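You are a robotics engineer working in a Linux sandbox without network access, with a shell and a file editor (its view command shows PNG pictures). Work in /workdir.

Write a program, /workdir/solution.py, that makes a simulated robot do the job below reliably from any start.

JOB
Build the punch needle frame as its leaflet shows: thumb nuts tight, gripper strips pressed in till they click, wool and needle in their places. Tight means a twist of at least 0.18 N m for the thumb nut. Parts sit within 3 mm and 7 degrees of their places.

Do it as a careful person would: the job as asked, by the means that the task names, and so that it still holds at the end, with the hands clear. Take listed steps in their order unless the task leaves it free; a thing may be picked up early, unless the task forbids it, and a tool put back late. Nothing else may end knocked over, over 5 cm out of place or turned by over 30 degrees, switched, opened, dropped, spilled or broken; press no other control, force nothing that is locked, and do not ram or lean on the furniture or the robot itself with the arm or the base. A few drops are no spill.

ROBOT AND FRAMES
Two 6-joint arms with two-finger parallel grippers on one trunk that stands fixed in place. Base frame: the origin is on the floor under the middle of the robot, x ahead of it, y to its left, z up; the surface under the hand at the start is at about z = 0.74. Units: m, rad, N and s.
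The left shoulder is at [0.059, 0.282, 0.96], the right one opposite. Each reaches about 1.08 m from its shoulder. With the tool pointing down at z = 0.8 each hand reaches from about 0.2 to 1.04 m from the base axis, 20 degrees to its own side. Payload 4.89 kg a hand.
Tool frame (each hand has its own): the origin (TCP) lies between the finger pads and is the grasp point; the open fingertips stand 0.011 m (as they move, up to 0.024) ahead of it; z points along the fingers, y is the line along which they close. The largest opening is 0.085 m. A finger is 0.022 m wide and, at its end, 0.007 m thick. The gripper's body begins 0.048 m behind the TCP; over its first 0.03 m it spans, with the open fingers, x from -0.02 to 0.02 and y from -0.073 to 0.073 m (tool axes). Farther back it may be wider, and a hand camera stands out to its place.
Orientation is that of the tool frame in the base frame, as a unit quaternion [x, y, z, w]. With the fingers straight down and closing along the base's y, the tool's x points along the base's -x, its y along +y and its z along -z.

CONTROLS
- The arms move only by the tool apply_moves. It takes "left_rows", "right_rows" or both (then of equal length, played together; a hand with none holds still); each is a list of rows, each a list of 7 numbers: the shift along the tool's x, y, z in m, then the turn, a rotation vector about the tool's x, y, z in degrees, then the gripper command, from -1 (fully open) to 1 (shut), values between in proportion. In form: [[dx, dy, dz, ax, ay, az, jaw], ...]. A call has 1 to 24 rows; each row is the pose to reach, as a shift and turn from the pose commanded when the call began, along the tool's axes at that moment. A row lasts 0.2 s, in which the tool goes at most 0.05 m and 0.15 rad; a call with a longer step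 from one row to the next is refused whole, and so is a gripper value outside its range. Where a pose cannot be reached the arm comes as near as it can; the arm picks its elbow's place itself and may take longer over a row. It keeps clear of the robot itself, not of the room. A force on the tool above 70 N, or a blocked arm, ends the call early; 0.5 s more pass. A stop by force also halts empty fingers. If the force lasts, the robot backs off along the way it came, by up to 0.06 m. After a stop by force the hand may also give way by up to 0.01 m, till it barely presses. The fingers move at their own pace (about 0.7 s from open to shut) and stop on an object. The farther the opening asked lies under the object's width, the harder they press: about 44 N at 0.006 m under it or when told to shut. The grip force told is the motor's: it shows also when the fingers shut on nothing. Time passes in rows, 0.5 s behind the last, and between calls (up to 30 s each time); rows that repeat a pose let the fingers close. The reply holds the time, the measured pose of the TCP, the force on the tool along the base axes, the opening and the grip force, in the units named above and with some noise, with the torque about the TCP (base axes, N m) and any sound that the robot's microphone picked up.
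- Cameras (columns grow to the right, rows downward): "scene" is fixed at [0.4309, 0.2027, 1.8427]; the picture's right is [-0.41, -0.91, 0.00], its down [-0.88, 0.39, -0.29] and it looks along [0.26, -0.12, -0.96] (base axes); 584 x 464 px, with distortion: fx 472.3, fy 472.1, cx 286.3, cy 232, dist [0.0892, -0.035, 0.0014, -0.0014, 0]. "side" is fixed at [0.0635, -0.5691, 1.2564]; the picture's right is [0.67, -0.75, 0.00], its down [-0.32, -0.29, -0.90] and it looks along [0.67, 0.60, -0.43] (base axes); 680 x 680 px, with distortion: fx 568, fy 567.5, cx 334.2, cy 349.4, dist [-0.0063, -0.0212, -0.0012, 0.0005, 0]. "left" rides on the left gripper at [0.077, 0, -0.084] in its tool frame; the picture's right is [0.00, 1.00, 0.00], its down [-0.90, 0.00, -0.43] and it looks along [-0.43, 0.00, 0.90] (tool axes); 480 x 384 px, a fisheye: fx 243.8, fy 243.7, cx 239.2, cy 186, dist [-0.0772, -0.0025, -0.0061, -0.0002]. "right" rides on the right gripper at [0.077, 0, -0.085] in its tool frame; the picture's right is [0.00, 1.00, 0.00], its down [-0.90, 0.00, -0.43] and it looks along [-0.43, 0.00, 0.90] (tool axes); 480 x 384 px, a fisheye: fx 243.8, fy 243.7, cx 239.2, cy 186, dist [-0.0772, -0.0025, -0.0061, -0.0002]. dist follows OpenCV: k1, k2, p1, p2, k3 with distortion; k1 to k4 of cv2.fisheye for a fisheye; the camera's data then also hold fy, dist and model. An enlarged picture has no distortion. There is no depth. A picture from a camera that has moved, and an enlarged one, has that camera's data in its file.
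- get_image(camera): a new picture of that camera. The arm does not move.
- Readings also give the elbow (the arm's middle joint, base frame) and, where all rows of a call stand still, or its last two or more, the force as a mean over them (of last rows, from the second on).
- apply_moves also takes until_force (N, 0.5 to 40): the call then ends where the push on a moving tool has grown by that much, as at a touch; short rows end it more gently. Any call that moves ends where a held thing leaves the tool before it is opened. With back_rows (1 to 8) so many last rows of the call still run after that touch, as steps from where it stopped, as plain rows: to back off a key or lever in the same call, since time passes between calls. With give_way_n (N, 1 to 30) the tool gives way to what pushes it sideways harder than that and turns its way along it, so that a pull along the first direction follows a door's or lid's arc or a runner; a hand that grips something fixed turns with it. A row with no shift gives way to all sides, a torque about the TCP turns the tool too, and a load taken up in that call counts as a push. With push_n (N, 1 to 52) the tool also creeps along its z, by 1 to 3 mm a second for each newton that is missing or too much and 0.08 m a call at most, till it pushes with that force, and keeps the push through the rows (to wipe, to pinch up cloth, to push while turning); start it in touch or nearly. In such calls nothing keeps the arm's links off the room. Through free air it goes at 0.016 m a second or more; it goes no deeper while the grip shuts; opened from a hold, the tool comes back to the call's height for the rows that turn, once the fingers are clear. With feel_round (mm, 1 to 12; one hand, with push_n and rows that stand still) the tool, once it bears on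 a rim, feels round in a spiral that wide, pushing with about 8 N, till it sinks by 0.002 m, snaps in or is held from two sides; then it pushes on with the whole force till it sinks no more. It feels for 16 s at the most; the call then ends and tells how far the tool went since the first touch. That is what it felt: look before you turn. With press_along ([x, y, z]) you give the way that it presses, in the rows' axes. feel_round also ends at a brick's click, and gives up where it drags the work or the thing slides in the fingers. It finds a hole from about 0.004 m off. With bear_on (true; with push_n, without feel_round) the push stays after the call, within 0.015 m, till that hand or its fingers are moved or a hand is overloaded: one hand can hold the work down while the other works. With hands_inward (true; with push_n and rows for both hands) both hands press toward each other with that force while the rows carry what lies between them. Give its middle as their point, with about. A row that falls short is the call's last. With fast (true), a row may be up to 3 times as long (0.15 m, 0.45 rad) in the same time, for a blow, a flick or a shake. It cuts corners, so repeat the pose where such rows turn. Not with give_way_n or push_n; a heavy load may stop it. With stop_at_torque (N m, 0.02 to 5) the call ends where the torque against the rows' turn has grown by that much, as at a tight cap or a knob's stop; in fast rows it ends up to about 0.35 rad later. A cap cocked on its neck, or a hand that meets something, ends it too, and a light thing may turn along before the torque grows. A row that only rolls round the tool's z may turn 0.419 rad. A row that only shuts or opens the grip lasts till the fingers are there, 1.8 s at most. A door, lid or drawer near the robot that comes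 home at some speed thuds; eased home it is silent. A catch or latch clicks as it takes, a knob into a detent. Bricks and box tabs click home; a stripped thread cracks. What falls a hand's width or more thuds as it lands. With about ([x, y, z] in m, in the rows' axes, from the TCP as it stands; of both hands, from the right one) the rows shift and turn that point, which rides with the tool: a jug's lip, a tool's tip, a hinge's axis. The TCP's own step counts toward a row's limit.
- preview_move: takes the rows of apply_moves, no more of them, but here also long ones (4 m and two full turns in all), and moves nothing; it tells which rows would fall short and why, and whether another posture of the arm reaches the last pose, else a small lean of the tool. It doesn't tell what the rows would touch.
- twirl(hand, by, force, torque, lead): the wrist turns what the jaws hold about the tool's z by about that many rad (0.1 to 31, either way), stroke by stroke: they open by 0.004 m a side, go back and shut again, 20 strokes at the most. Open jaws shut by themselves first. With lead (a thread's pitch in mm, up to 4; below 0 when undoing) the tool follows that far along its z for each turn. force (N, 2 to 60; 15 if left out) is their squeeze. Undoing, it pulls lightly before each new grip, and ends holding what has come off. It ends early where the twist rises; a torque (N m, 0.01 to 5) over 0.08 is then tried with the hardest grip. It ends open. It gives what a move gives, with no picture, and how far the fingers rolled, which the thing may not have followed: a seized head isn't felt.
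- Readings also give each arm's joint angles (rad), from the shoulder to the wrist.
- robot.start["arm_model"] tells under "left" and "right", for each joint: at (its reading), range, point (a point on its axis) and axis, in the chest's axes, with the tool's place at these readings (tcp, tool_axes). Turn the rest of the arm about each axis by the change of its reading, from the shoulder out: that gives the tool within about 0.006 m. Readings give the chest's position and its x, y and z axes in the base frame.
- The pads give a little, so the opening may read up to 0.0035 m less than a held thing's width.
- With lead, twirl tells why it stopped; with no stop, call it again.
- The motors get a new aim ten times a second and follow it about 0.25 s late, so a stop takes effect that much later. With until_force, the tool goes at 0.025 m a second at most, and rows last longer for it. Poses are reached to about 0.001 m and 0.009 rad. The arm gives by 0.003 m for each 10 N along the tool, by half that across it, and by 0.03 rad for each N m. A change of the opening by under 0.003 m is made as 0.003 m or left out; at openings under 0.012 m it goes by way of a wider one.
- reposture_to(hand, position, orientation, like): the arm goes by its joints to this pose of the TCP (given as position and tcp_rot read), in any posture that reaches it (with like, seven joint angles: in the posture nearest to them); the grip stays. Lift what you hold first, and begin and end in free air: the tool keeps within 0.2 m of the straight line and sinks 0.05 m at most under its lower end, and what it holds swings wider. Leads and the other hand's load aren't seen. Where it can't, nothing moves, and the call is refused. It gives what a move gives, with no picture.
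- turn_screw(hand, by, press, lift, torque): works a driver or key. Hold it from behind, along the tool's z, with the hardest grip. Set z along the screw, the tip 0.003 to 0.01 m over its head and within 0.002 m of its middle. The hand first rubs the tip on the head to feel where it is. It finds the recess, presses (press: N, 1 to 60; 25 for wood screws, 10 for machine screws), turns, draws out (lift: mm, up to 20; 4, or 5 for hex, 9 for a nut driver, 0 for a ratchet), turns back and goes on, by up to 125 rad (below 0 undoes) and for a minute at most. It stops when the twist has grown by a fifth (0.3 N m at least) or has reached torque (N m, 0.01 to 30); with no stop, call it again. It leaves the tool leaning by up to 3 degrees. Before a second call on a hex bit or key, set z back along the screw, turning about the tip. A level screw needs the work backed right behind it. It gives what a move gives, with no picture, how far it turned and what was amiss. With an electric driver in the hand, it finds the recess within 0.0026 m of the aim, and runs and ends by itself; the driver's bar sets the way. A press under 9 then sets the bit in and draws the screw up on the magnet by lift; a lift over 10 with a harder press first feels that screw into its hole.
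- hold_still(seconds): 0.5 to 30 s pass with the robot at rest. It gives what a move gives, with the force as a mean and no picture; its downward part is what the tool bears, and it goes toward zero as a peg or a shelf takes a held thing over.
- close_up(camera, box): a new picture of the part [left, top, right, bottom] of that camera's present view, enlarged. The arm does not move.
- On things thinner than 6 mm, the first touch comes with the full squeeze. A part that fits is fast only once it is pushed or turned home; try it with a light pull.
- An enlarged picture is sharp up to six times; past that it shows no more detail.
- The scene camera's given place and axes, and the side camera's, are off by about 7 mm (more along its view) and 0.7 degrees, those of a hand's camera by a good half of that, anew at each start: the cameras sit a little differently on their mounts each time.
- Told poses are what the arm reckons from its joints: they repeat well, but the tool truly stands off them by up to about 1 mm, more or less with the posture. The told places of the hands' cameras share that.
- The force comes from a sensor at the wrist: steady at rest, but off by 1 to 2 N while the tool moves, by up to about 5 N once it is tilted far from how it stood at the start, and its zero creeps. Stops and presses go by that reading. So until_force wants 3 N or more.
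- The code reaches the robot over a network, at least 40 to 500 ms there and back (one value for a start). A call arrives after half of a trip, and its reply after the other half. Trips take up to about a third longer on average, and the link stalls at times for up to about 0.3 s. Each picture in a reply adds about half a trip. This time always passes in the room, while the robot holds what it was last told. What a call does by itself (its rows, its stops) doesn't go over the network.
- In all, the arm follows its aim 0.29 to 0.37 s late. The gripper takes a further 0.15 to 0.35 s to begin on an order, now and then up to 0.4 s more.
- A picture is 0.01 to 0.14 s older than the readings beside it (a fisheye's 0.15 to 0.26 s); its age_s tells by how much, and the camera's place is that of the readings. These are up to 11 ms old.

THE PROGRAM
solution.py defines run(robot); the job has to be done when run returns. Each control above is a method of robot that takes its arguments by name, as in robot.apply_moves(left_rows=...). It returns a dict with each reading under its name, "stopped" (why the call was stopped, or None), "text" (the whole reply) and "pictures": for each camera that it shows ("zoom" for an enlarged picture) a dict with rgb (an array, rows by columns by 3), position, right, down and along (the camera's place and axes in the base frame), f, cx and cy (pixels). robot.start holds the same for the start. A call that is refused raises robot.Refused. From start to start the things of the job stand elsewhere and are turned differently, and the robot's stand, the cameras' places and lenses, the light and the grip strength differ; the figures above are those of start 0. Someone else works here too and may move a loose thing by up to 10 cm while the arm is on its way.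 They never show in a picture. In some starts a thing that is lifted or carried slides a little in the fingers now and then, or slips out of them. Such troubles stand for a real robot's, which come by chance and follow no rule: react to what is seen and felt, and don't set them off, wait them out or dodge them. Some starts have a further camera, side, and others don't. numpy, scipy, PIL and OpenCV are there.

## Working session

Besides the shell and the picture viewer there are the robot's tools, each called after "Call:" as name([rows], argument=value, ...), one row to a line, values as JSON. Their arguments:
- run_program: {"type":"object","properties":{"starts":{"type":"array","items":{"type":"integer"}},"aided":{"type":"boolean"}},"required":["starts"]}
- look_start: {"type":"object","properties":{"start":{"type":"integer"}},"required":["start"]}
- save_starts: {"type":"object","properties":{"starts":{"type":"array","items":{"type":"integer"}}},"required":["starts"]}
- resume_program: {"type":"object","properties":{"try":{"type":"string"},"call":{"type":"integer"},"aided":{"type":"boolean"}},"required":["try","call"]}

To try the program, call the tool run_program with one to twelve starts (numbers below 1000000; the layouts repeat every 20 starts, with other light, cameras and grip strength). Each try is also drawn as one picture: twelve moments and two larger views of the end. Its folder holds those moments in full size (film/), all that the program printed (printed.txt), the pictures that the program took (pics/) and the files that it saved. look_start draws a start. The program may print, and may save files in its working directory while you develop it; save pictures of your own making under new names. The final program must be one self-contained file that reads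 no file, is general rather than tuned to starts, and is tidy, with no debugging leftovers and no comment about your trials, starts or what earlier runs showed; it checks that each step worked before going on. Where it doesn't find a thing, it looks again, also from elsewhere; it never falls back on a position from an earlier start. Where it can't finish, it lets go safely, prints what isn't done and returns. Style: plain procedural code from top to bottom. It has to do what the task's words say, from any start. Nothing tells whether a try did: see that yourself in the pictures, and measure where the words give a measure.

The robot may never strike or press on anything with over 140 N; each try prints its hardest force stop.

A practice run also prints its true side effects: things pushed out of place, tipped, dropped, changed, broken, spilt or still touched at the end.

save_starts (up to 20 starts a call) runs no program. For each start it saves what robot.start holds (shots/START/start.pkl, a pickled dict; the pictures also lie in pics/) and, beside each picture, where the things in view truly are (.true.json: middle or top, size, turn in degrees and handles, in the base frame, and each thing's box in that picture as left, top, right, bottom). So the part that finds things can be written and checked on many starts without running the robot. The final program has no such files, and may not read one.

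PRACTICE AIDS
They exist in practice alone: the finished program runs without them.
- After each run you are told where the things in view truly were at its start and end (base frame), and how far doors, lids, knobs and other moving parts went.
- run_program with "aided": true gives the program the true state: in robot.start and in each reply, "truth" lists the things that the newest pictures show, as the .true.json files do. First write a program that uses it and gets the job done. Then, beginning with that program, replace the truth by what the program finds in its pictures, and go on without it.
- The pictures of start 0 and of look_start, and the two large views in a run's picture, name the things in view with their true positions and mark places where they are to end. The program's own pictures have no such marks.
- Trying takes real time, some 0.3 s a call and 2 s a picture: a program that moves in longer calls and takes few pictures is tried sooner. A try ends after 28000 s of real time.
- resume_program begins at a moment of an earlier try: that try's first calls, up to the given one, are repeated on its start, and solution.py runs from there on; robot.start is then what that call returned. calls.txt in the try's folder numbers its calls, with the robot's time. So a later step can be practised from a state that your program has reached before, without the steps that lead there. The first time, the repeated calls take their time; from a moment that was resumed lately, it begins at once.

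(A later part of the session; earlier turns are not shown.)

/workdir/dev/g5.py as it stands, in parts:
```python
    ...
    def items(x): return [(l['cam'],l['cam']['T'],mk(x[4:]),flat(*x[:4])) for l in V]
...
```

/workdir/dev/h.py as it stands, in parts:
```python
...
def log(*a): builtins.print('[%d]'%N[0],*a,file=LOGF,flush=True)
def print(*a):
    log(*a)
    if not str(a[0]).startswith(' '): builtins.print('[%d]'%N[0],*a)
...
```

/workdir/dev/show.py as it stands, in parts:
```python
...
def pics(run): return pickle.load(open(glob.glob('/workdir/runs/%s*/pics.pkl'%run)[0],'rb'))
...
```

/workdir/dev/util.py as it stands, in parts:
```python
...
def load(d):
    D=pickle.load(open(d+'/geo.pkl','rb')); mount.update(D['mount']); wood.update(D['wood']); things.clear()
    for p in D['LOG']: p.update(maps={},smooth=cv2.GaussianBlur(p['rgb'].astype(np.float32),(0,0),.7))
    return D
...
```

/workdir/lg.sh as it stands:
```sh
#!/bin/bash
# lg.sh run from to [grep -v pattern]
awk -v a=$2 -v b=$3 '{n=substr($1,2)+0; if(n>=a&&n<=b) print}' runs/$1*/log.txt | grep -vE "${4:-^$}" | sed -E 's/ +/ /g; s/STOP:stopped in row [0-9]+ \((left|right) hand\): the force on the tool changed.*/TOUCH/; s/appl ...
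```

View /tmp/s.png

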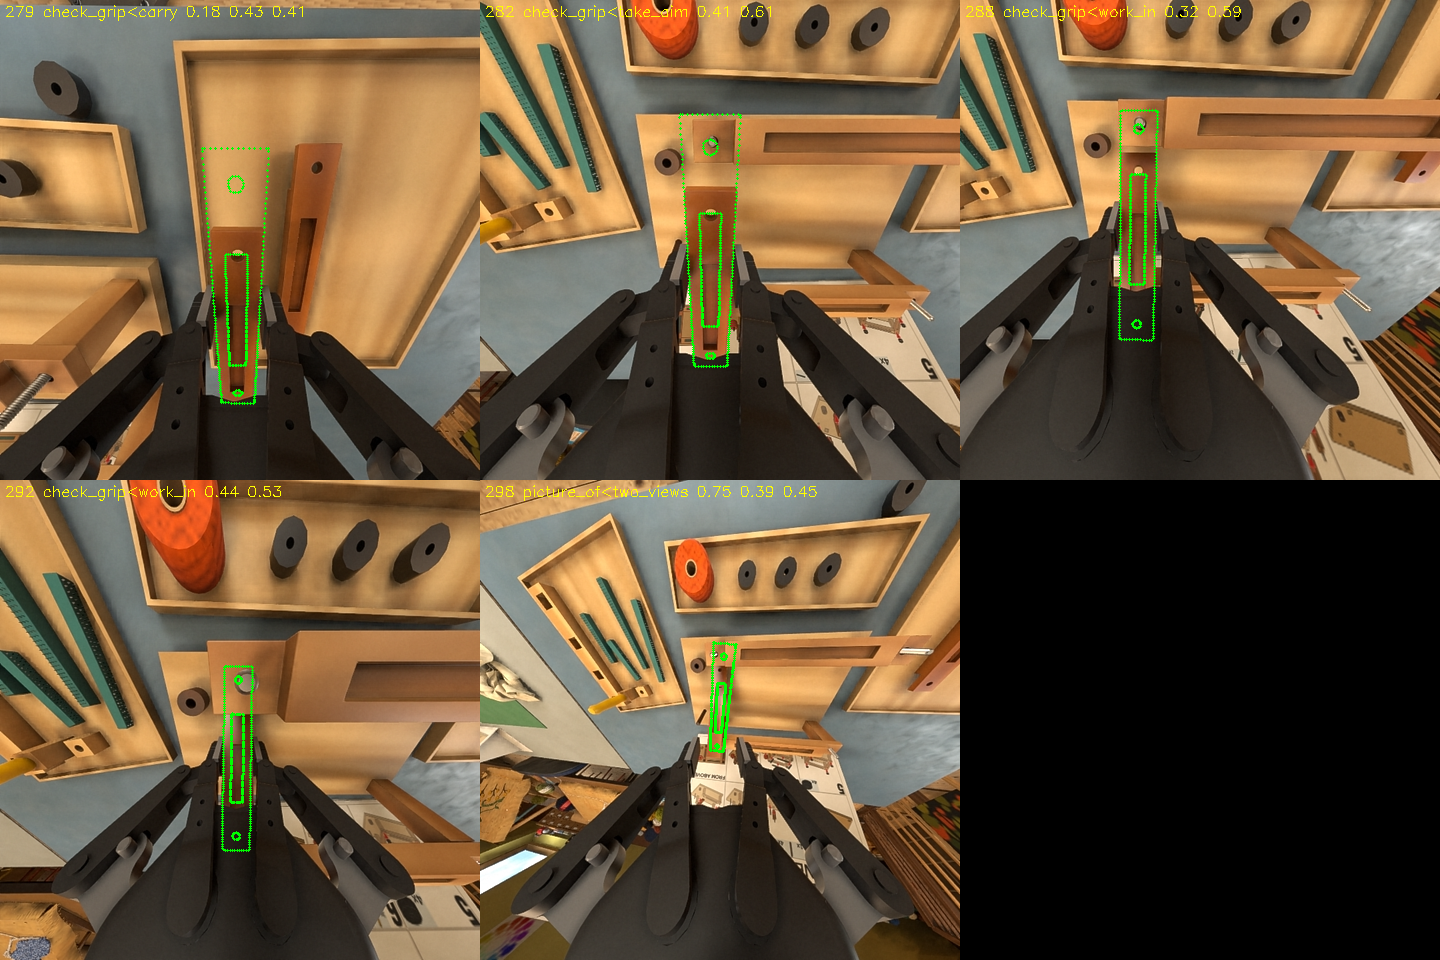

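```bash
cd /workdir && cat > dev/t40.py <<'E'
import glob,re,collections,numpy as np
S=collections.defaultdict(list)
for f in sorted(glob.glob('runs/02[68]_*/log.txt')):
    cur={}
    for l in open(f):
        m=re.match(r'\[(\d+)\]\s+fit check_grip (.*?) (\d\.\d\d) d',l)
        if m: cur.setdefault((int(m[1]),m[2]),[]).append(float(m[3]))
    for (n,name),v in cur.items():
        best=v[0]
        for x in v[1:]:
            if x>best+0.06: best=x
        S[name].append((best,f.split('/')[1],n))
for name,v in S.items():
    q=np.array([a for a,_,_ in v]); print(name,len(q),np.percentile(q,[0,2,5,10,25,50,75]).round(2)); print('   ',sorted(v)[:9])
E
python3 dev/t40.py; grep -hE "tap |tight" runs/028_*/log.txt | cut -c1-130 | awk '{ $1=""; print }' | sort | uniq | head -120
```

```text
spindle 85 [0.07 0.11 0.17 0.3  0.78 0.85 0.93]
    [(0.07, '026_start111', 53), (0.1, '026_start110', 51), (0.11, '028_start120', 56), (0.14, '026_start108', 55), (0.16, '026_start104', 53), (0.19, '028_start116', 54), (0.23, '026_start106', 54), (0.26, '026_start100', 55), (0.28, '026_start105', 55)]
leg 343 [0.47 0.59 0.7  0.75 0.79 0.83 0.88]
    [(0.47, '028_start121', 82), (0.48, '028_start121', 100), (0.5, '028_start121', 106), (0.52, '028_start121', 113), (0.53, '026_start108', 75), (0.54, '028_start121', 110), (0.59, '026_start103', 146), (0.59, '026_start108', 78), (0.61, '026_start111', 167)]
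long rail 157 [0.75 0.76 0.78 0.8  0.84 0.89 0.93]
    [(0.75, '026_start103', 259), (0.75, '026_start110', 227), (0.76, '028_start119', 227), (0.76, '028_start121', 292), (0.77, '026_start106', 279), (0.77, '026_start110', 255), (0.77, '028_start120', 251), (0.77, '028_start121', 286), (0.78, '026_start108', 267)]
short rail 249 [0.43 0.73 0.76 0.78 0.82 0.88 0.94]
    [(0.43, '028_start114', 279), (0.53, '028_start114', 292), (0.59, '028_start114', 288), (0.61, '028_start114', 282), (0.71, '026_start106', 382), (0.73, '026_start106', 385), (0.73, '026_start106', 389), (0.74, '026_start100', 312), (0.74, '028_start113', 314)]
nut 240 [0.55 0.77 0.8  0.82 0.86 0.89 0.93]
    [(0.55, '026_start111', 502), (0.69, '026_start111', 504), (0.73, '028_start112', 386), (0.74, '028_start116', 543), (0.75, '026_start104', 572), (0.77, '026_start104', 417), (0.78, '026_start103', 438), (0.78, '026_start103', 587), (0.78, '026_start111', 706)]
long strip 186 [0.71 0.74 0.76 0.78 0.82 0.89 0.96]
    [(0.71, '028_start115', 748), (0.72, '026_start106', 788), (0.72, '026_start111', 820), (0.74, '026_start100', 645), (0.74, '026_start111', 823), (0.75, '028_start115', 745), (0.75, '028_start120', 690), (0.76, '026_start103', 731), (0.76, '026_start108', 717)]
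short strip 206 [0.76 0.77 0.78 0.8  0.83 0.94 0.98]
    [(0.76, '026_start104', 712), (0.76, '026_start108', 755), (0.76, '028_start116', 805), (0.76, '028_start118', 757), (0.77, '026_start110', 801), (0.77, '028_start113', 777), (0.78, '026_start107', 807), (0.78, '026_start108', 807), (0.78, '026_start110', 792)]
wool 78 [0.   0.   0.   0.   0.   0.79 0.83]
    [(0.0, '026_start100', 781), (0.0, '026_start101', 814), (0.0, '026_start101', 818), (0.0, '026_start101', 822), (0.0, '026_start101', 825), (0.0, '026_start102', 787), (0.0, '026_start103', 896), (0.0, '026_start104', 795), (0.0, '026_start105', 1061)]
needle 70 [0.69 0.79 0.79 0.82 0.87 0.92 0.95]
    [(0.69, '026_start106', 936), (0.79, '026_start103', 939), (0.79, '028_start112', 846), (0.79, '028_start120', 910), (0.8, '028_start119', 918), (0.81, '026_start109', 889), (0.81, '028_start117', 817), (0.82, '026_start106', 942), (0.83, '026_start106', 934)]
 tap -0.1 -> 0.6 taps 0 [ 1. -0.5 -0.2] [ 0.5 -0.4 0.5]
 tap -0.2 -> 0.5 taps 0 [ 0.2 0.6 -0.2] [-0.3 0.5 0.5]
 tap -0.2 -> 0.5 taps 0 [-0.1 -0.1 -0.2] [-0.6 -0.2 0.5]
 tap -0.3 -> 0.6 taps 0 [ 0.4 0.1 -0.4] [-0.2 0.4 0.5]
 tap -0.3 -> 0.6 taps 0 [ 0.8 -0.1 -0.4] [ 0.2 -0.5 0.5]
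 tap -0.4 -> 0.6 taps 0 [ 0.4 0.1 -0.5] [-0.3 0.1 0.5]
 tap -0.6 -> 0.5 taps 0 [ 0.3 -0.2 -0.6] [-0.5 -0.1 0.5]
 tap 0.1 -> 0.5 taps 0 [ 0.1 -0.2 0.1] [-0.2 -0.2 0.5]
 tap 0.1 -> 0.5 taps 0 [ 0.4 -0. 0.1] [ 0.1 -0.1 0.5]
 tap 0.1 -> 0.5 taps 0 [-0.4 0. 0.1] [-0.7 0. 0.5]
 tap 0.1 -> 0.5 taps 0 [0.1 0. 0.1] [-0.2 0. 0.5]
 tap 0.1 -> 0.5 taps 0 [0.1 0.5 0. ] [-0.2 0.3 0.5]
 tap 0.2 -> 0.6 taps 0 [-0.3 0.1 0.1] [-0.5 0.2 0.5]
 tap 0.3 -> 0.5 taps 0 [ 0.4 -0. 0.2] [ 0.2 -0. 0.5]
 tap 0.3 -> 0.6 taps 0 [-0.1 -0. 0.2] [-0.3 -0. 0.5]
 tap 0.3 -> 0.6 taps 0 [0.7 0.2 0.3] [0.5 0.2 0.5]
 tap 0.4 -> 0.5 taps 0 [0.1 0.1 0.4] [-0. 0. 0.5]
 tap 0.4 -> 0.5 taps 0 [0.4 0.1 0.3] [0.3 0.1 0.5]
 tap 0.5 -> 0.5 taps 0 [-0.3 0.3 0.5] [-0.3 0.3 0.5]
 tap 0.5 -> 0.6 taps 0 [-0.3 0. 0.4] [-0.4 0.1 0.5]
 tap 0.5 -> 0.6 taps 0 [0.4 0.2 0.4] [0.3 0.2 0.5]
 tap 0.6 -> 0.5 taps 0 [0. 0.1 0.6] [0.1 0. 0.5]
 tap 0.6 -> 0.6 taps 0 [ 0.1 -0.1 0.5] [ 0.1 -0.1 0.5]
 tap 0.6 -> 0.6 taps 0 [ 0.1 -0.3 0.5] [ 0.1 -0.3 0.5]
 tap 0.6 -> 0.6 taps 0 [-0.4 -0.1 0.6] [-0.3 -0.1 0.5]
 tap 0.6 -> 0.6 taps 0 [-0.5 -0.1 0.6] [-0.4 -0.1 0.5]
 tap 0.6 -> 0.6 taps 0 [-0.6 0.5 0.6] [-0.6 0.5 0.5]
 tap 0.6 -> 0.6 taps 0 [0.2 0.1 0.5] [0.2 0.1 0.5]
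 tap 0.6 -> 0.6 taps 0 [0.7 0.4 0.5] [0.7 0.4 0.5]
 tap 0.7 -> 0.5 taps 0 [-0.2 0.4 0.6] [-0.2 0.3 0.5]
 tap 0.7 -> 0.6 taps 0 [-0.2 -0. 0.6] [-0.1 -0. 0.5]
 tap 0.7 -> 0.6 taps 0 [0.2 0. 0.6] [0.3 0. 0.5]
 tap 0.8 -> 0.6 taps 0 [-0.1 -0.2 0.7] [ 0. -0.2 0.5]
 tap 0.8 -> 0.6 taps 0 [-0.2 -0.1 0.7] [-0. -0.1 0.5]
 tap 0.9 -> 0.5 taps 0 [-0.4 0.4 0.8] [-0.2 0.3 0.5]
 tap 0.9 -> 0.5 taps 0 [0.1 0.2 0.9] [0.3 0.2 0.5]
 tap 1.1 -> 0.6 taps 0 [-0.4 -0. 1. ] [-0.1 -0.1 0.5]
 tap 1.2 -> 0.6 taps 0 [ 0.6 -0.2 1.1] [ 1. -0.2 0.5]
 tap 1.3 -> 0.5 taps 0 [-0.7 -0.3 1.3] [-0.1 -0.2 0.5]
 tap 6.7 -> 0.6 taps 1 [-0.5 -0.2 6.7] [ 0.7 -0.2 0.5]
 tap 6.9 -> 0.6 taps 1 [-0.6 -0.2 6.8] [0.2 0.3 0.5]
 tap 7.7 -> 0.6 taps 1 [ 0.1 -0.2 7.6] [1.2 0.8 0.5]
 tap 7.7 -> 0.6 taps 1 [0.7 0.1 7.7] [ 0. -0.3 0.5]
 tap 8.3 -> 0.5 taps 1 [ 0.4 -0.2 8.3] [-0.4 -0.4 0.5]
 tight [-0.02, -0.1, 0.32] [5.5, -2.2, 1.8] calls 43
 tight [-0.02, -0.13, 0.31] [1.9, 3.0, 0.2] calls 49
 tight [-0.02, 0.23, 0.38] [1.7, 4.2, -0.2] calls 43
 tight [-0.04, -0.04, 0.41] [-4.7, 0.4, 1.2] calls 50
 tight [-0.04, 0.0, 0.37] [-0.9, 3.2, -1.4] calls 48
 tight [-0.05, -0.07, 0.34] [3.4, -2.6, -0.4] calls 45
 tight [-0.05, 0.0, 0.32] [-0.5, 0.3, 2.4] calls 48
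 tight [-0.05, 0.01, 0.29] [0.0, 0.2, 0.1] calls 44
 tight [-0.05, 0.07, 0.29] [-3.3, 0.4, 0.7] calls 49
 tight [-0.05, 0.13, 0.3] [-0.1, -3.2, -1.1] calls 45
 tight [-0.06, -0.08, 0.27] [-4.5, 3.0, 1.4] calls 45
 tight [-0.06, -0.14, 0.29] [-1.6, 5.7, -0.1] calls 43
 tight [-0.07, -0.17, 0.34] [2.9, -0.4, -0.4] calls 45
 tight [-0.07, 0.08, 0.33] [4.4, 0.0, 1.1] calls 44
 tight [-0.1, -0.08, 0.31] [0.0, 0.7, 0.0] calls 44
 tight [-0.1, 0.04, 0.34] [0.4, 0.7, 0.0] calls 43
 tight [-0.13, 0.11, 0.31] [1.2, 0.9, -0.5] calls 45
 tight [-0.17, 0.0, 0.32] [-4.5, -0.6, 2.1] calls 45
 tight [-0.19, 0.06, 0.38] [0.6, -3.3, -0.7] calls 45
 tight [-0.2, 0.07, 0.33] [2.9, -2.0, 3.0] calls 44
 tight [0.0, -0.11, 0.31] [1.3, -3.7, -0.4] calls 43
 tight [0.01, -0.01, 0.3] [5.5, 0.3, -0.6] calls 45
 tight [0.01, 0.06, 0.35] [3.9, -0.7, 1.2] calls 43
 tight [0.02, -0.08, 0.34] [6.3, -4.2, 0.3] calls 30
 tight [0.02, -0.13, 0.3] [-3.2, 0.0, 0.1] calls 47
 tight [0.03, 0.0, 0.35] [0.4, -0.7, 0.6] calls 47
 tight [0.03, 0.0, 0.42] [-0.5, 2.1, 1.2] calls 45
 tight [0.04, -0.04, 0.31] [-6.2, -1.5, 3.1] calls 45
 tight [0.04, 0.1, 0.33] [-0.2, 2.3, 1.8] calls 43
 tight [0.05, -0.01, 0.35] [-0.5, -0.4, -0.1] calls 48
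 tight [0.05, 0.06, 0.35] [3.7, -3.5, 1.3] calls 43
 tight [0.06, 0.0, 0.29] [-1.4, -0.3, 0.4] calls 43
 tight [0.07, -0.01, 0.37] [-0.4, 0.0, -1.0] calls 47
 tight [0.07, 0.02, 0.34] [-3.8, 2.1, 0.2] calls 45
 tight [0.08, 0.07, 0.33] [-2.1, 1.4, -0.1] calls 56
 tight [0.09, -0.07, 0.3] [-4.7, 0.8, 0.6] calls 45
 tight [0.09, 0.08, 0.29] [-3.7, 2.0, 0.6] calls 70
 tight [0.11, -0.03, 0.33] [-0.6, -0.7, -0.1] calls 46
 tight [0.14, -0.04, 0.3] [-0.6, -1.1, 4.2] calls 44
 tight [0.18, 0.02, 0.35] [3.7, -0.8, -1.1] calls 43
 tight [0.2, 0.28, 0.34] [-2.5, -2.2, -0.4] calls 45
 tight [0.21, 0.18, 0.32] [-4.3, -1.1, 1.7] calls 44
 tight [0.22, 0.15, 0.31] [-4.5, -1.1, -0.2] calls 48
 tight [0.28, 0.06, 0.34] [-3.3, 5.9, 2.8] calls 44
 tight [0.29, 0.02, 0.33] [-0.1, 4.0, -0.1] calls 49
```

```bash
cd /workdir && cat > dev/t41.py <<'E'
import sys,glob,re,pickle; sys.path.insert(0,'dev')
from show import *
import collections
# tilt of the part (after fit) at each work_in picture
R=collections.defaultdict(list)
for d in sorted(glob.glob('runs/02[68]_*')):
    P=pickle.load(open(d+'/pics.pkl','rb'))
    for q in P:
        if q['by']=='check_grip<work_in' and q['fits']:
            best=q['fits'][0]
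            for f in q['fits'][1:]:
                if f[2]>best[2]+0.06: best=f
            if best[2]>0.55:
                T=best[1]; R[best[0]].append((round(float(np.arccos(np.clip(T[2,2],-1,1))),3),d[5:],q['n'],round(best[2],2)))
for k,v in R.items():
    print(k,len(v),np.percentile([a[0] for a in v],[50,90,97,100]).round(3)); print('    ',sorted(v)[-6:])
E
python3 dev/t41.py; grep -h "lower " runs/02[68]_*/log.txt | awk '{ $1=""; print }' | awk '{ if ($(NF-2)>2.5 || $NF<-2.5) print }' | sort | uniq -c | head -90
```

```text
spindle 19 [0.005 0.025 0.103 0.162]
     [(0.007, '026_start108', 52, 0.93), (0.015, '026_start103', 54, 0.82), (0.016, '026_start109', 69, 0.95), (0.018, '026_start107', 97, 0.93), (0.053, '026_start109', 57, 0.93), (0.162, '028_start121', 57, 0.86)]
leg 126 [0.005 0.022 0.057 0.19 ]
     [(0.038, '026_start108', 84, 0.65), (0.055, '028_start121', 122, 0.77), (0.062, '028_start121', 118, 0.77), (0.063, '028_start114', 171, 0.78), (0.1, '028_start119', 114, 0.74), (0.19, '026_start108', 88, 0.78)]
long rail 58 [0.004 0.031 0.136 0.138]
     [(0.037, '028_start121', 292, 0.76), (0.109, '026_start109', 273, 0.85), (0.13, '026_start104', 228, 0.89), (0.136, '026_start103', 217, 0.9), (0.137, '026_start104', 224, 0.85), (0.138, '026_start103', 213, 0.85)]
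short rail 132 [0.022 0.079 0.114 0.322]
     [(0.107, '028_start114', 395, 0.83), (0.113, '028_start114', 387, 0.77), (0.126, '028_start114', 502, 0.87), (0.142, '028_start114', 485, 0.83), (0.174, '028_start114', 515, 0.84), (0.322, '028_start114', 288, 0.59)]
long strip 73 [0.006 0.023 0.032 0.036]
     [(0.028, '026_start101', 669, 0.99), (0.03, '026_start105', 923, 0.99), (0.03, '028_start118', 672, 0.93), (0.032, '026_start103', 741, 0.84), (0.034, '026_start105', 920, 0.99), (0.036, '026_start109', 712, 0.91)]
short strip 69 [0.004 0.018 0.027 0.03 ]
     [(0.021, '026_start104', 760, 0.99), (0.022, '026_start111', 927, 0.82), (0.022, '028_start123', 687, 0.99), (0.027, '026_start102', 725, 0.8), (0.03, '028_start117', 761, 0.97), (0.03, '028_start122', 745, 0.88)]
needle 24 [0.004 0.007 0.014 0.019]
     [(0.006, '026_start105', 1090, 0.97), (0.006, '026_start111', 1022, 0.94), (0.006, '028_start119', 926, 0.9), (0.007, '028_start116', 893, 0.88), (0.012, '026_start109', 900, 0.96), (0.019, '028_start113', 851, 0.93)]
wool 4 [0.294 0.612 0.63  0.638]
     [(0.014, '028_start113', 813, 0.81), (0.035, '028_start113', 809, 0.84), (0.552, '026_start101', 810, 0.66), (0.638, '026_start105', 1057, 0.67)]
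nut 1 [0.003 0.003 0.003 0.003]
     [(0.003, '026_start111', 617, 0.95)]
      1  lower leg 15.1 -> -3.0
      1  lower leg 15.1 -> -3.1
      1  lower leg 15.2 -> -1.9
      1  lower leg 15.2 -> 21.9
      1  lower leg 15.6 -> -0.3
      1  lower leg 16.0 -> -2.2
      1  lower leg 16.2 -> -0.9
      1  lower leg 16.2 -> 0.4
      1  lower leg 16.3 -> -0.8
      1  lower leg 16.3 -> 19.7
      1  lower leg 16.6 -> -0.6
      1  lower leg 17.2 -> 1.8
      1  lower leg 17.5 -> -0.9
      1  lower leg 17.5 -> 1.8
      1  lower leg 17.6 -> 18.3
      1  lower leg 18.3 -> 17.2
      1  lower leg 18.6 -> 0.9
      1  lower leg 19.2 -> 1.8
      1  lower leg 19.6 -> 18.1
      1  lower long rail 16.4 -> 0.3
      1  lower long rail 16.9 -> 34.1
      1  lower long rail 17.7 -> 33.7
      1  lower long rail 2.8 -> 0.9
      1  lower long rail 3.4 -> 1.8
      1  lower long rail 32.4 -> 32.4
      1  lower long strip 2.6 -> 0.4
      1  lower long strip 2.8 -> -1.1
      1  lower long strip 3.0 -> -0.1
      1  lower long strip 3.1 -> -0.8
      1  lower long strip 3.3 -> 0.3
      1  lower long strip 3.3 -> 0.7
      1  lower long strip 3.4 -> -0.5
      1  lower long strip 3.5 -> -0.5
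      1  lower long strip 3.6 -> 3.0
      1  lower long strip 3.7 -> 1.1
      1  lower long strip 3.9 -> 0.2
      1  lower long strip 4.1 -> -0.5
      1  lower long strip 4.3 -> -0.2
      1  lower long strip 4.4 -> 0.6
      1  lower long strip 4.7 -> 0.2
      1  lower long strip 4.9 -> 0.8
      1  lower long strip 5.0 -> 3.8
      1  lower long strip 5.1 -> 2.3
      1  lower long strip 5.2 -> 1.5
      1  lower long strip 5.6 -> 1.5
      1  lower long strip 5.6 -> 2.3
      1  lower long strip 5.7 -> 1.0
      1  lower long strip 6.8 -> 2.2
      1  lower long strip 7.8 -> 3.3
      1  lower needle 14.4 -> 0.1
      1  lower short rail -6.5 -> -20.9
      1  lower short rail 10.3 -> 0.3
      1  lower short rail 10.4 -> -0.1
      1  lower short rail 10.6 -> 1.6
      1  lower short rail 11.4 -> 0.3
      1  lower short rail 11.7 -> 0.8
      1  lower short rail 12.0 -> 3.7
      1  lower short rail 12.1 -> -0.1
      1  lower short rail 15.5 -> 0.8
      1  lower short rail 15.8 -> 0.3
      1  lower short rail 17.6 -> 4.0
      1  lower short rail 18.0 -> 1.0
      1  lower short rail 18.9 -> 0.1
      1  lower short rail 19.5 -> 1.1
      1  lower short rail 19.8 -> 1.7
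      1  lower short rail 19.9 -> 1.8
      1  lower short rail 20.0 -> 23.1
      1  lower short rail 20.1 -> 0.6
      1  lower short rail 21.0 -> -0.7
      1  lower short rail 21.1 -> 3.9
      1  lower short rail 22.7 -> 23.2
      1  lower short rail 23.5 -> 24.5
      1  lower short rail 24.9 -> 25.0
      1  lower short rail 25.2 -> 35.8
      1  lower short rail 29.1 -> 35.8
      1  lower short rail 29.8 -> 28.5
      1  lower short rail 3.7 -> 2.4
      1  lower short rail 30.0 -> 37.1
      1  lower short rail 30.9 -> 36.5
      1  lower short rail 31.2 -> 31.2
      1  lower short rail 5.5 -> 0.0
      1  lower short rail 5.6 -> 0.7
      1  lower short rail 5.9 -> -0.3
      1  lower short rail 6.1 -> 0.1
      1  lower short rail 6.1 -> 0.6
      1  lower short rail 6.2 -> -0.3
      1  lower short rail 6.4 -> -0.5
      1  lower short rail 6.5 -> 1.9
      1  lower short rail 6.5 -> 3.6
      1  lower short rail 6.8 -> 10.3
```

```bash
cd /workdir && W=200 ./lg.sh 028_start120 738 752; echo; W=200 ./lg.sh 028_start121 74 90; echo; grep -n "did not show\|does not sit" runs/028_start115/log.txt runs/028_start119/log.txt runs/026_start106/log.txt
```

```text
[740] trim [ 0.1 0. -1. ] [-5.7 -0.1 -4.2] -> [ 0.4 -0.2 0.2] [-2.8 -0. -5.6]
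[741] . right {'until_force': 5.0} p [711.5 130.8 894.5] F [0.0, 1.2, -0.4] M [-0.15, -0.03, -0.01] w 0.0 g 30 TOUCH
[742] . right {'push_n': 22} p [711.3 130.9 894. ] F [-3.6, -0.6, 21.9] M [-0.42, 0.03, -0.04] w 0.0 g 30 
[743] . right {} p [711.4 130.8 894.2] F [-2.2, 0.1, 11.7] M [-0.31, -0.02, -0.03] w 0.0 g 30 
[744] . right {'push_n': 36} p [711.3 131. 893.9] F [-5.7, -1.7, 36.0] M [-0.6, 0.07, -0.04] w 0.0 g 30 
[745] . right {} p [711.3 130.9 894.1] F [0.0, 1.3, 18.7] M [-0.34, -0.05, -0.03] w 0.0 g 30 
[746] . right {'push_n': 50} p [711.1 131. 893.8] F [-5.4, -2.0, 49.8] M [-0.71, 0.06, -0.04] w 0.0 g 30 
[747] . right {} p [711.3 130.9 894. ] F [-1.5, 0.9, 25.7] M [-0.46, -0.11, -0.04] w 0.0 g 30 
[748] ! the right hand did not get through: it fell short
[748] Setback: the right hand did not get through: it fell short.
[751] fit check_base base 0.86 d [0.2 1.4 0.1] [0 0 3] at [797.8 63.7 764.1] 

[75] trim [-0.8 0.3 -0.4] [ 2. -0.5 3.2] -> [ 0.6 -0.3 0. ] [ 0.4 -2.3 2.3]
[76] . left {'until_force': 5.0} p [ 809. -234.2 849. ] F [0.0, -0.5, 0.8] M [0.11, 0.02, -0.05] w 38.0 g 0 
[77] closed w 26.0 g 33 [-0.2, -0.1, 1.0]
[78] . left {'until_force': 8} p [ 809.2 -234.4 898.9] F [0.5, -0.7, 0.0] M [0.12, 0.06, -0.1] w 26.0 g 32 
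[79] fit check_grip leg 0.34 d [ 0. -0.1 -0. ] [ 0 0 -1] at [ 810.7 -245.1 800.1] 
[79] fit check_grip leg 0.70 d [-0.5 0.2 -1.1] [ -1 -163 3] at [ 812.5 -255.1 802.1] 
[82] fit check_grip leg 0.31 d [ 0. 0. -0.] [0 0 0] at [845.8 306.1 784.8] 
[82] fit check_grip leg 0.47 d [ 8.6 -0.8 1.7] [ 0 -13 -1] at [839.3 305.4 780.1] 
[83] fit check_base base 0.82 d [0. 1.5 0. ] [0 0 1] at [757.1 162.1 764. ] 
[84] . left {} p [848.1 308.4 877.7] F [-0.5, -0.3, 8.3] M [-0.01, -0.04, 0.01] w 26.0 g 33 
[85] . left {} p [847.4 309.4 877.1] F [0.6, 1.6, 18.4] M [0.09, -0.15, 0.01] w 26.0 g 32 
[86] . left {} p [845.4 308. 874.9] F [0.7, 1.8, 22.5] M [0.06, -0.26, 0.01] w 26.0 g 33 
[86] ! the left hand did not get through: it fell short
[86] Setback: the left hand did not get through: it fell short.
[87] . left {'until_force': 8} p [842.9 307.2 895.3] F [-0.9, -0.1, -1.4] M [0.07, -0.19, -0.02] w 26.0 g 33 

runs/028_start115/log.txt:88:[150]     ! the leg does not sit in its place
runs/028_start115/log.txt:90:[150] Setback: the leg does not sit in its place.
runs/028_start119/log.txt:286:[484]     ! the base did not show where it was
runs/028_start119/log.txt:288:[484] Setback: the base did not show where it was.
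runs/026_start106/log.txt:285:[473]     ! the base did not show where it was
runs/026_start106/log.txt:287:[473] Setback: the base did not show where it was.
```

```bash
cd /workdir && W=200 ./lg.sh 028_start120 716 790 | cut -c1-190; sed -n 746,752p runs/028_start120/calls.txt | cut -c1-300
```

```text
[716] trim [ 0. -0.4 -0.5] [-4.2 -1.5 2.9] -> [ 0.1 0.1 -0.1] [-4.2 -1.5 2.9]
[717] . right {'until_force': 5.0} p [712. 84.2 896.3] F [-0.3, 1.7, 0.3] M [-0.22, -0.09, 0.01] w 0.0 g 30 TOUCH
[718] . right {'push_n': 22} p [711.9 84.2 895.8] F [-4.5, -1.3, 21.7] M [-0.47, 0.05, -0.05] w 0.0 g 30 
[719] . right {} p [712. 84.1 896. ] F [-2.7, -0.3, 11.4] M [-0.34, -0.01, -0.03] w 0.0 g 30 
[720] . right {'push_n': 36} p [712.1 84.4 895.5] F [-7.0, -2.6, 35.9] M [-0.66, 0.1, -0.06] w 0.0 g 30 
[721] . right {} p [712.3 84.3 895.8] F [-4.2, -0.8, 16.6] M [-0.4, -0.06, -0.06] w 0.0 g 30 
[722] . right {'push_n': 50} p [712.2 84.5 895.4] F [-10.3, -4.3, 50.1] M [-0.83, 0.05, -0.06] w 0.0 g 30 
[723] . right {} p [712.3 84.5 895.6] F [-4.9, -1.6, 23.6] M [-0.5, 0.04, -0.07] w 0.0 g 30 
[728] trim [-0.5 0.6 0.6] [ 1.4 -1.4 2.9] -> [-0.2 -0.4 -0.3] [ 1.4 -1.4 2.9]
[729] . right {'until_force': 5.0} p [712.9 37.7 898.3] F [-0.7, 0.2, 0.4] M [-0.04, -0.05, -0.01] w 0.0 g 30 TOUCH
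[730] . right {'push_n': 22} p [712.7 38.1 897.7] F [-4.2, -1.7, 20.8] M [-0.3, 0.07, -0.05] w 0.0 g 30 
[731] . right {} p [712.8 38. 898. ] F [-2.1, -0.7, 10.0] M [-0.17, 0.01, -0.04] w 0.0 g 30 
[732] . right {'push_n': 36} p [712.7 38.2 897.5] F [-7.1, -3.0, 35.4] M [-0.5, 0.17, -0.06] w 0.0 g 29 
[733] . right {} p [712.9 38.1 897.8] F [-3.6, -1.1, 17.3] M [-0.32, 0.03, -0.05] w 0.0 g 30 
[734] . right {'push_n': 50} p [712.8 38.3 897.4] F [-10.3, -4.0, 49.7] M [-0.7, 0.15, -0.07] w 0.0 g 30 
[735] . right {} p [712.9 38.2 897.7] F [-5.3, -1.5, 24.1] M [-0.45, 0.04, -0.07] w 0.0 g 30 
[740] trim [ 0.1 0. -1. ] [-5.7 -0.1 -4.2] -> [ 0.4 -0.2 0.2] [-2.8 -0. -5.6]
[741] . right {'until_force': 5.0} p [711.5 130.8 894.5] F [0.0, 1.2, -0.4] M [-0.15, -0.03, -0.01] w 0.0 g 30 TOUCH
[742] . right {'push_n': 22} p [711.3 130.9 894. ] F [-3.6, -0.6, 21.9] M [-0.42, 0.03, -0.04] w 0.0 g 30 
[743] . right {} p [711.4 130.8 894.2] F [-2.2, 0.1, 11.7] M [-0.31, -0.02, -0.03] w 0.0 g 30 
[744] . right {'push_n': 36} p [711.3 131. 893.9] F [-5.7, -1.7, 36.0] M [-0.6, 0.07, -0.04] w 0.0 g 30 
[745] . right {} p [711.3 130.9 894.1] F [0.0, 1.3, 18.7] M [-0.34, -0.05, -0.03] w 0.0 g 30 
[746] . right {'push_n': 50} p [711.1 131. 893.8] F [-5.4, -2.0, 49.8] M [-0.71, 0.06, -0.04] w 0.0 g 30 
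[747] . right {} p [711.3 130.9 894. ] F [-1.5, 0.9, 25.7] M [-0.46, -0.11, -0.04] w 0.0 g 30 
[748] ! the right hand did not get through: it fell short
[748] Setback: the right hand did not get through: it fell short.
[751] fit check_base base 0.86 d [0.2 1.4 0.1] [0 0 3] at [797.8 63.7 764.1] 
[754] fit relocate wide tray 0.97 d [ 0. -0. 0.3] [0 0 0] at [ 717.6 -263.9 740.8] 
[757] fit relocate narrow tray 0.89 d [ 0. 0. -0.1] [0 0 0] at [615.9 63.1 739.8] 
[759] fit relocate wide tray 0.95 d [ 0. -0. 0.2] [0 0 0] at [737.5 406.7 740.7] 
[759] == 14 long strip
[763] fit examine long strip 0.49 d [ 0.6 -2.1 -0.7] [ 0 0 20] at [712.7 82.3 855. ] 
[763] fit examine long strip 0.84 d [ 0.2 0. -0.3] [-43 -36 2] at [713.2 82. 854.8] 
[763] fit examine long strip 0.81 d [ 0. -0. 0.] [0 0 0] at [713.2 82. 854.8] 
[763] plan long strip right cost 0.43 lean 4 open 24 grasp [-0. 0. 32.7] 1s
[767] fit take_hold long strip 0.77 d [-1. -0.1 -0. ] [ 0 0 -2] at [712.2 81.9 854.8] 
[770] trim [-0.8 0.6 0.2] [-0.3 5.8 -2.5] -> [0.6 0.1 0.3] [-0.3 5.8 -2.5]
[771] . right {'until_force': 5.0} p [710. 83.1 887.1] F [-0.3, 0.9, -0.4] M [-0.13, -0.04, -0.01] w 24.0 g 0 
[772] closed w 12.4 g 26 [-0.3, 0.8, -0.3]
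[773] . right {'until_force': 8} p [710. 83.1 937.3] F [-0.9, 0.9, -1.1] M [-0.14, -0.15, -0.02] w 12.4 g 26 
[774] fit check_grip long strip 0.86 d [ 0.7 -0.2 0. ] [ 0 0 -1] at [712.3 81.2 904.7] 
[776] fit check_grip long strip 0.99 d [0.2 0.2 0. ] [0 0 1] at [710. 91.8 892. ] 
[777] fit check_base base 0.84 d [-0.1 -1.4 0.2] [ 0 0 -4] at [797.7 62.3 764.2] 
[778] fit check_host long rail 0.96 d [-0.1 -0.1 0. ] [0 0 0] at [711.5 90.4 838.7] 
[781] trim [-1. 0.3 0.1] [1.3 4.3 2.9] -> [ 0.3 -0.1 0.1] [1.3 4.3 2.9]
[782] . right {'until_force': 5.0} p [711.8 90.2 886.1] F [-1.0, 0.7, -0.5] M [-0.13, -0.04, 0.03] w 12.1 g 26 TOUCH
[783] fit check_grip long strip 0.88 d [0.5 0.1 0. ] [0 0 0] at [711.6 88.9 853.4] 
[783] lower long strip -0.4 -> -0.4
[788] trim [ 0.3 -0.3 0.7] [-2.8 -0.1 -5.3] -> [ 0. -0.1 -0. ] [ 1.6 -7. 3.2]
[789] . right {'until_force': 5.0} p [711.9 88.6 894.3] F [-0.3, 0.7, 0.3] M [-0.1, -0.04, -0.01] w 0.0 g 30 TOUCH
[790] . right {'push_n': 22} p [711.7 88.4 892.6] F [-4.1, -2.1, 21.6] M [-0.16, 0.05, -0.02] w 0.0 g 30 heard: snap
746 1705.6 s apply_moves
747 1706.7 s apply_moves
748 1708.3 s apply_moves
749 1713.3 s apply_moves
750 1718.4 s apply_moves
751 1718.5 s close_up
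752 1723.2 s apply_moves
```

```bash
cd /workdir && W=200 ./lg.sh 028_start121 60 135 | cut -c1-170; python3 dev/show.py 028_start121 79 82 100 106 113 118
```

```text
[63] fit check_base base 0.98 d [-0.1 -0.9 0.2] [0 0 1] at [757.1 160.6 764.2] 
[63] fit confirm spindle 0.91 d [ 0.3 0. -0.3] [0 0 0] at [815.7 24.9 744.9] 
[63] confirm spindle True [0.3 0.3 0.2]
[63] CHECKPOINT 1 379s
[63] == 1 leg
[67] fit examine leg 0.80 d [ 0.8 1.2 -0.3] [0 0 9] at [ 810.5 -245. 749.7] 
[67] plan leg left cost 1.28 lean 30 open 38 grasp [-10.8 0. 98.8] 1s
[72] fit take_hold leg 0.83 d [-0.3 0.2 0.1] [ 0 0 -3] at [ 810.2 -244.7 750.1] 
[75] trim [-0.8 0.3 -0.4] [ 2. -0.5 3.2] -> [ 0.6 -0.3 0. ] [ 0.4 -2.3 2.3]
[76] . left {'until_force': 5.0} p [ 809. -234.2 849. ] F [0.0, -0.5, 0.8] M [0.11, 0.02, -0.05] w 38.0 g 0 
[77] closed w 26.0 g 33 [-0.2, -0.1, 1.0]
[78] . left {'until_force': 8} p [ 809.2 -234.4 898.9] F [0.5, -0.7, 0.0] M [0.12, 0.06, -0.1] w 26.0 g 32 
[79] fit check_grip leg 0.34 d [ 0. -0.1 -0. ] [ 0 0 -1] at [ 810.7 -245.1 800.1] 
[79] fit check_grip leg 0.70 d [-0.5 0.2 -1.1] [ -1 -163 3] at [ 812.5 -255.1 802.1] 
[82] fit check_grip leg 0.31 d [ 0. 0. -0.] [0 0 0] at [845.8 306.1 784.8] 
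[82] fit check_grip leg 0.47 d [ 8.6 -0.8 1.7] [ 0 -13 -1] at [839.3 305.4 780.1] 
[83] fit check_base base 0.82 d [0. 1.5 0. ] [0 0 1] at [757.1 162.1 764. ] 
[84] . left {} p [848.1 308.4 877.7] F [-0.5, -0.3, 8.3] M [-0.01, -0.04, 0.01] w 26.0 g 33 
[85] . left {} p [847.4 309.4 877.1] F [0.6, 1.6, 18.4] M [0.09, -0.15, 0.01] w 26.0 g 32 
[86] . left {} p [845.4 308. 874.9] F [0.7, 1.8, 22.5] M [0.06, -0.26, 0.01] w 26.0 g 33 
[86] ! the left hand did not get through: it fell short
[86] Setback: the left hand did not get through: it fell short.
[87] . left {'until_force': 8} p [842.9 307.2 895.3] F [-0.9, -0.1, -1.4] M [0.07, -0.19, -0.02] w 26.0 g 33 
[91] fit check_base base 0.92 d [-0.2 -1.5 -0.2] [ 0 0 -2] at [756.9 160.5 763.8] 
[93] fit relocate wide tray 0.95 d [ 0. -0. 0.3] [0 0 0] at [ 692.1 -174.3 740.9] 
[96] fit relocate narrow tray 0.90 d [ 0. -0. -0.1] [0 0 0] at [560.5 174.8 739.9] 
[98] fit relocate wide tray 0.98 d [0. 0. 0.1] [0 0 0] at [705.4 515.2 740.4] 
[98] ! the leg cannot be put there as it is held
[100] fit check_grip leg 0.33 d [-0.6 -0. 0. ] [ 0 0 -1] at [845.2 306.7 783.8] 
[100] fit check_grip leg 0.48 d [0.2 0.2 4.5] [ 1 -38 -2] at [848.4 306.7 779.4] 
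[101] fit check_base base 0.87 d [0.1 1.6 0.1] [0 0 2] at [757. 162.1 764.1] 
[104] trim [0.5 1.2 0.1] [ 4.6 -3.6 -2.1] -> [-0.2 -0.9 0.1] [-5.6 -1.6 -1.7]
[105] . left {'until_force': 5.0} p [847.5 309.5 873.3] F [0.2, 0.2, 0.0] M [0.06, -0.13, -0.02] w 26.0 g 32 TOUCH
[106] fit check_grip leg 0.50 d [ 0.3 -0.3 0. ] [0 0 0] at [844.3 308.5 765.5] 
[106] fit check_grip leg 0.51 d [ 0.3 -0.1 -0.2] [ 0 -4 0] at [844.2 308.4 765.7] 
[107] . left {'push_n': 10, 'feel_round': 3} p [846.9 307.7 871.4] F [3.2, 0.3, 7.0] M [0.1, -0.47, -0.06] w 26.0 g 32 the left tool went since the first touch: [-0.0005,
[109] . left {'until_force': 5.0} p [845.6 307.5 871.8] F [0.6, -0.3, 0.5] M [-0.01, -0.15, -0.02] w 26.0 g 33 TOUCH
[110] fit check_grip leg 0.43 d [-0.9 0.4 -0. ] [0 0 1] at [844. 307.6 764.4] 
[110] fit check_grip leg 0.54 d [4.4 1. 7.9] [ 1 -32 0] at [843.5 308.2 755.4] 
[110] lower leg 19.6 -> 18.1
[111] . left {'until_force': 8} p [845.5 308.1 883. ] F [-0.9, 0.2, -0.9] M [0.03, -0.16, -0.02] w 26.0 g 33 
[113] fit check_grip leg 0.39 d [-0.7 0.5 -0. ] [0 0 1] at [841.8 309.2 783.9] 
[113] fit check_grip leg 0.52 d [-2.6 0.8 2.3] [ -1 180 7] at [833. 309.7 783.3] 
[114] fit check_base base 0.80 d [-0.3 -0.1 -0. ] [ 0 0 -1] at [756.7 162. 764. ] 
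[116] trim [ 0. -0. 0.2] [-0.2 0.5 5.3] -> [ 0. -0. 0.2] [-0.2 0.5 5.3]
[117] . left {'until_force': 5.0} p [833.7 307.6 871.9] F [-0.4, -0.2, -0.3] M [0.09, -0.16, 0.02] w 26.0 g 33 TOUCH
[118] fit check_grip leg 0.48 d [-0.3 0.1 -0. ] [0 0 1] at [842.1 308. 763.8] 
[118] fit check_grip leg 0.77 d [ 0.2 -0. -0.9] [ 0 62 1] at [837.6 308. 764.6] 
[119] . left {'push_n': 10, 'feel_round': 3} p [835. 306.6 870.9] F [0.4, 2.8, 6.0] M [0.41, -0.28, 0.04] w 26.0 g 33 the left tool went since the first touch: [0.0013, -
[121] . left {'until_force': 5.0} p [834.7 306.4 871. ] F [-0.3, 0.8, -0.6] M [0.14, -0.27, -0.01] w 26.0 g 33 TOUCH
[122] fit check_grip leg 0.77 d [ 0.4 0.1 -0. ] [0 0 0] at [839.1 307.4 763.5] 
[122] lower leg 17.6 -> 18.3
[123] . left {'until_force': 8} p [834.7 305.5 883.1] F [-0.9, 0.0, -1.5] M [0.09, -0.2, -0.02] w 26.0 g 33 
[125] fit check_grip leg 0.81 d [-0.2 -0.2 -0. ] [0 0 0] at [843.3 306.3 784.1] 
[126] fit check_base base 1.00 d [0.3 0.3 0. ] [0 0 0] at [757. 162.3 764. ] 
[129] trim [-1.1 -1.7 -0.1] [-3.5 1.1 11. ] -> [ 0.1 0.2 -0.6] [-3.2 1.1 2.8]
[130] . left {'until_force': 5.0} p [835.7 308.6 870.1] F [-0.8, 0.7, -1.8] M [0.01, -0.2, -0.07] w 26.0 g 33 TOUCH
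[131] fit check_grip leg 0.47 d [-0.3 -0.1 -0. ] [0 0 1] at [846. 308.5 763.3] 
[131] fit check_grip leg 0.81 d [ 0.1 -0. -0.4] [ 0 24 1] at [844.2 308.5 763.6] 
[132] . left {'push_n': 10, 'feel_round': 3} p [834.8 309. 853.1] F [-1.6, -0.6, -1.0] M [0.11, -0.2, 0.0] w 26.0 g 32 STOP:stopped in row 5 (left hand): it sank and bear
[133] . left {'until_force': 5.0} p [834.7 308.9 853.1] F [-0.8, -0.6, -0.8] M [0.14, -0.28, 0.02] w 26.0 g 33 TOUCH
[134] fit check_grip leg 0.73 d [-0.1 -0.2 -0. ] [ 0 0 -1] at [844.4 308.2 746.8] 
[134] fit check_grip leg 0.82 d [ 0.8 -0.1 -1.6] [ 0 -12 0] at [843.6 308.1 747.7] 
[134] lower leg 17.2 -> 1.8
```

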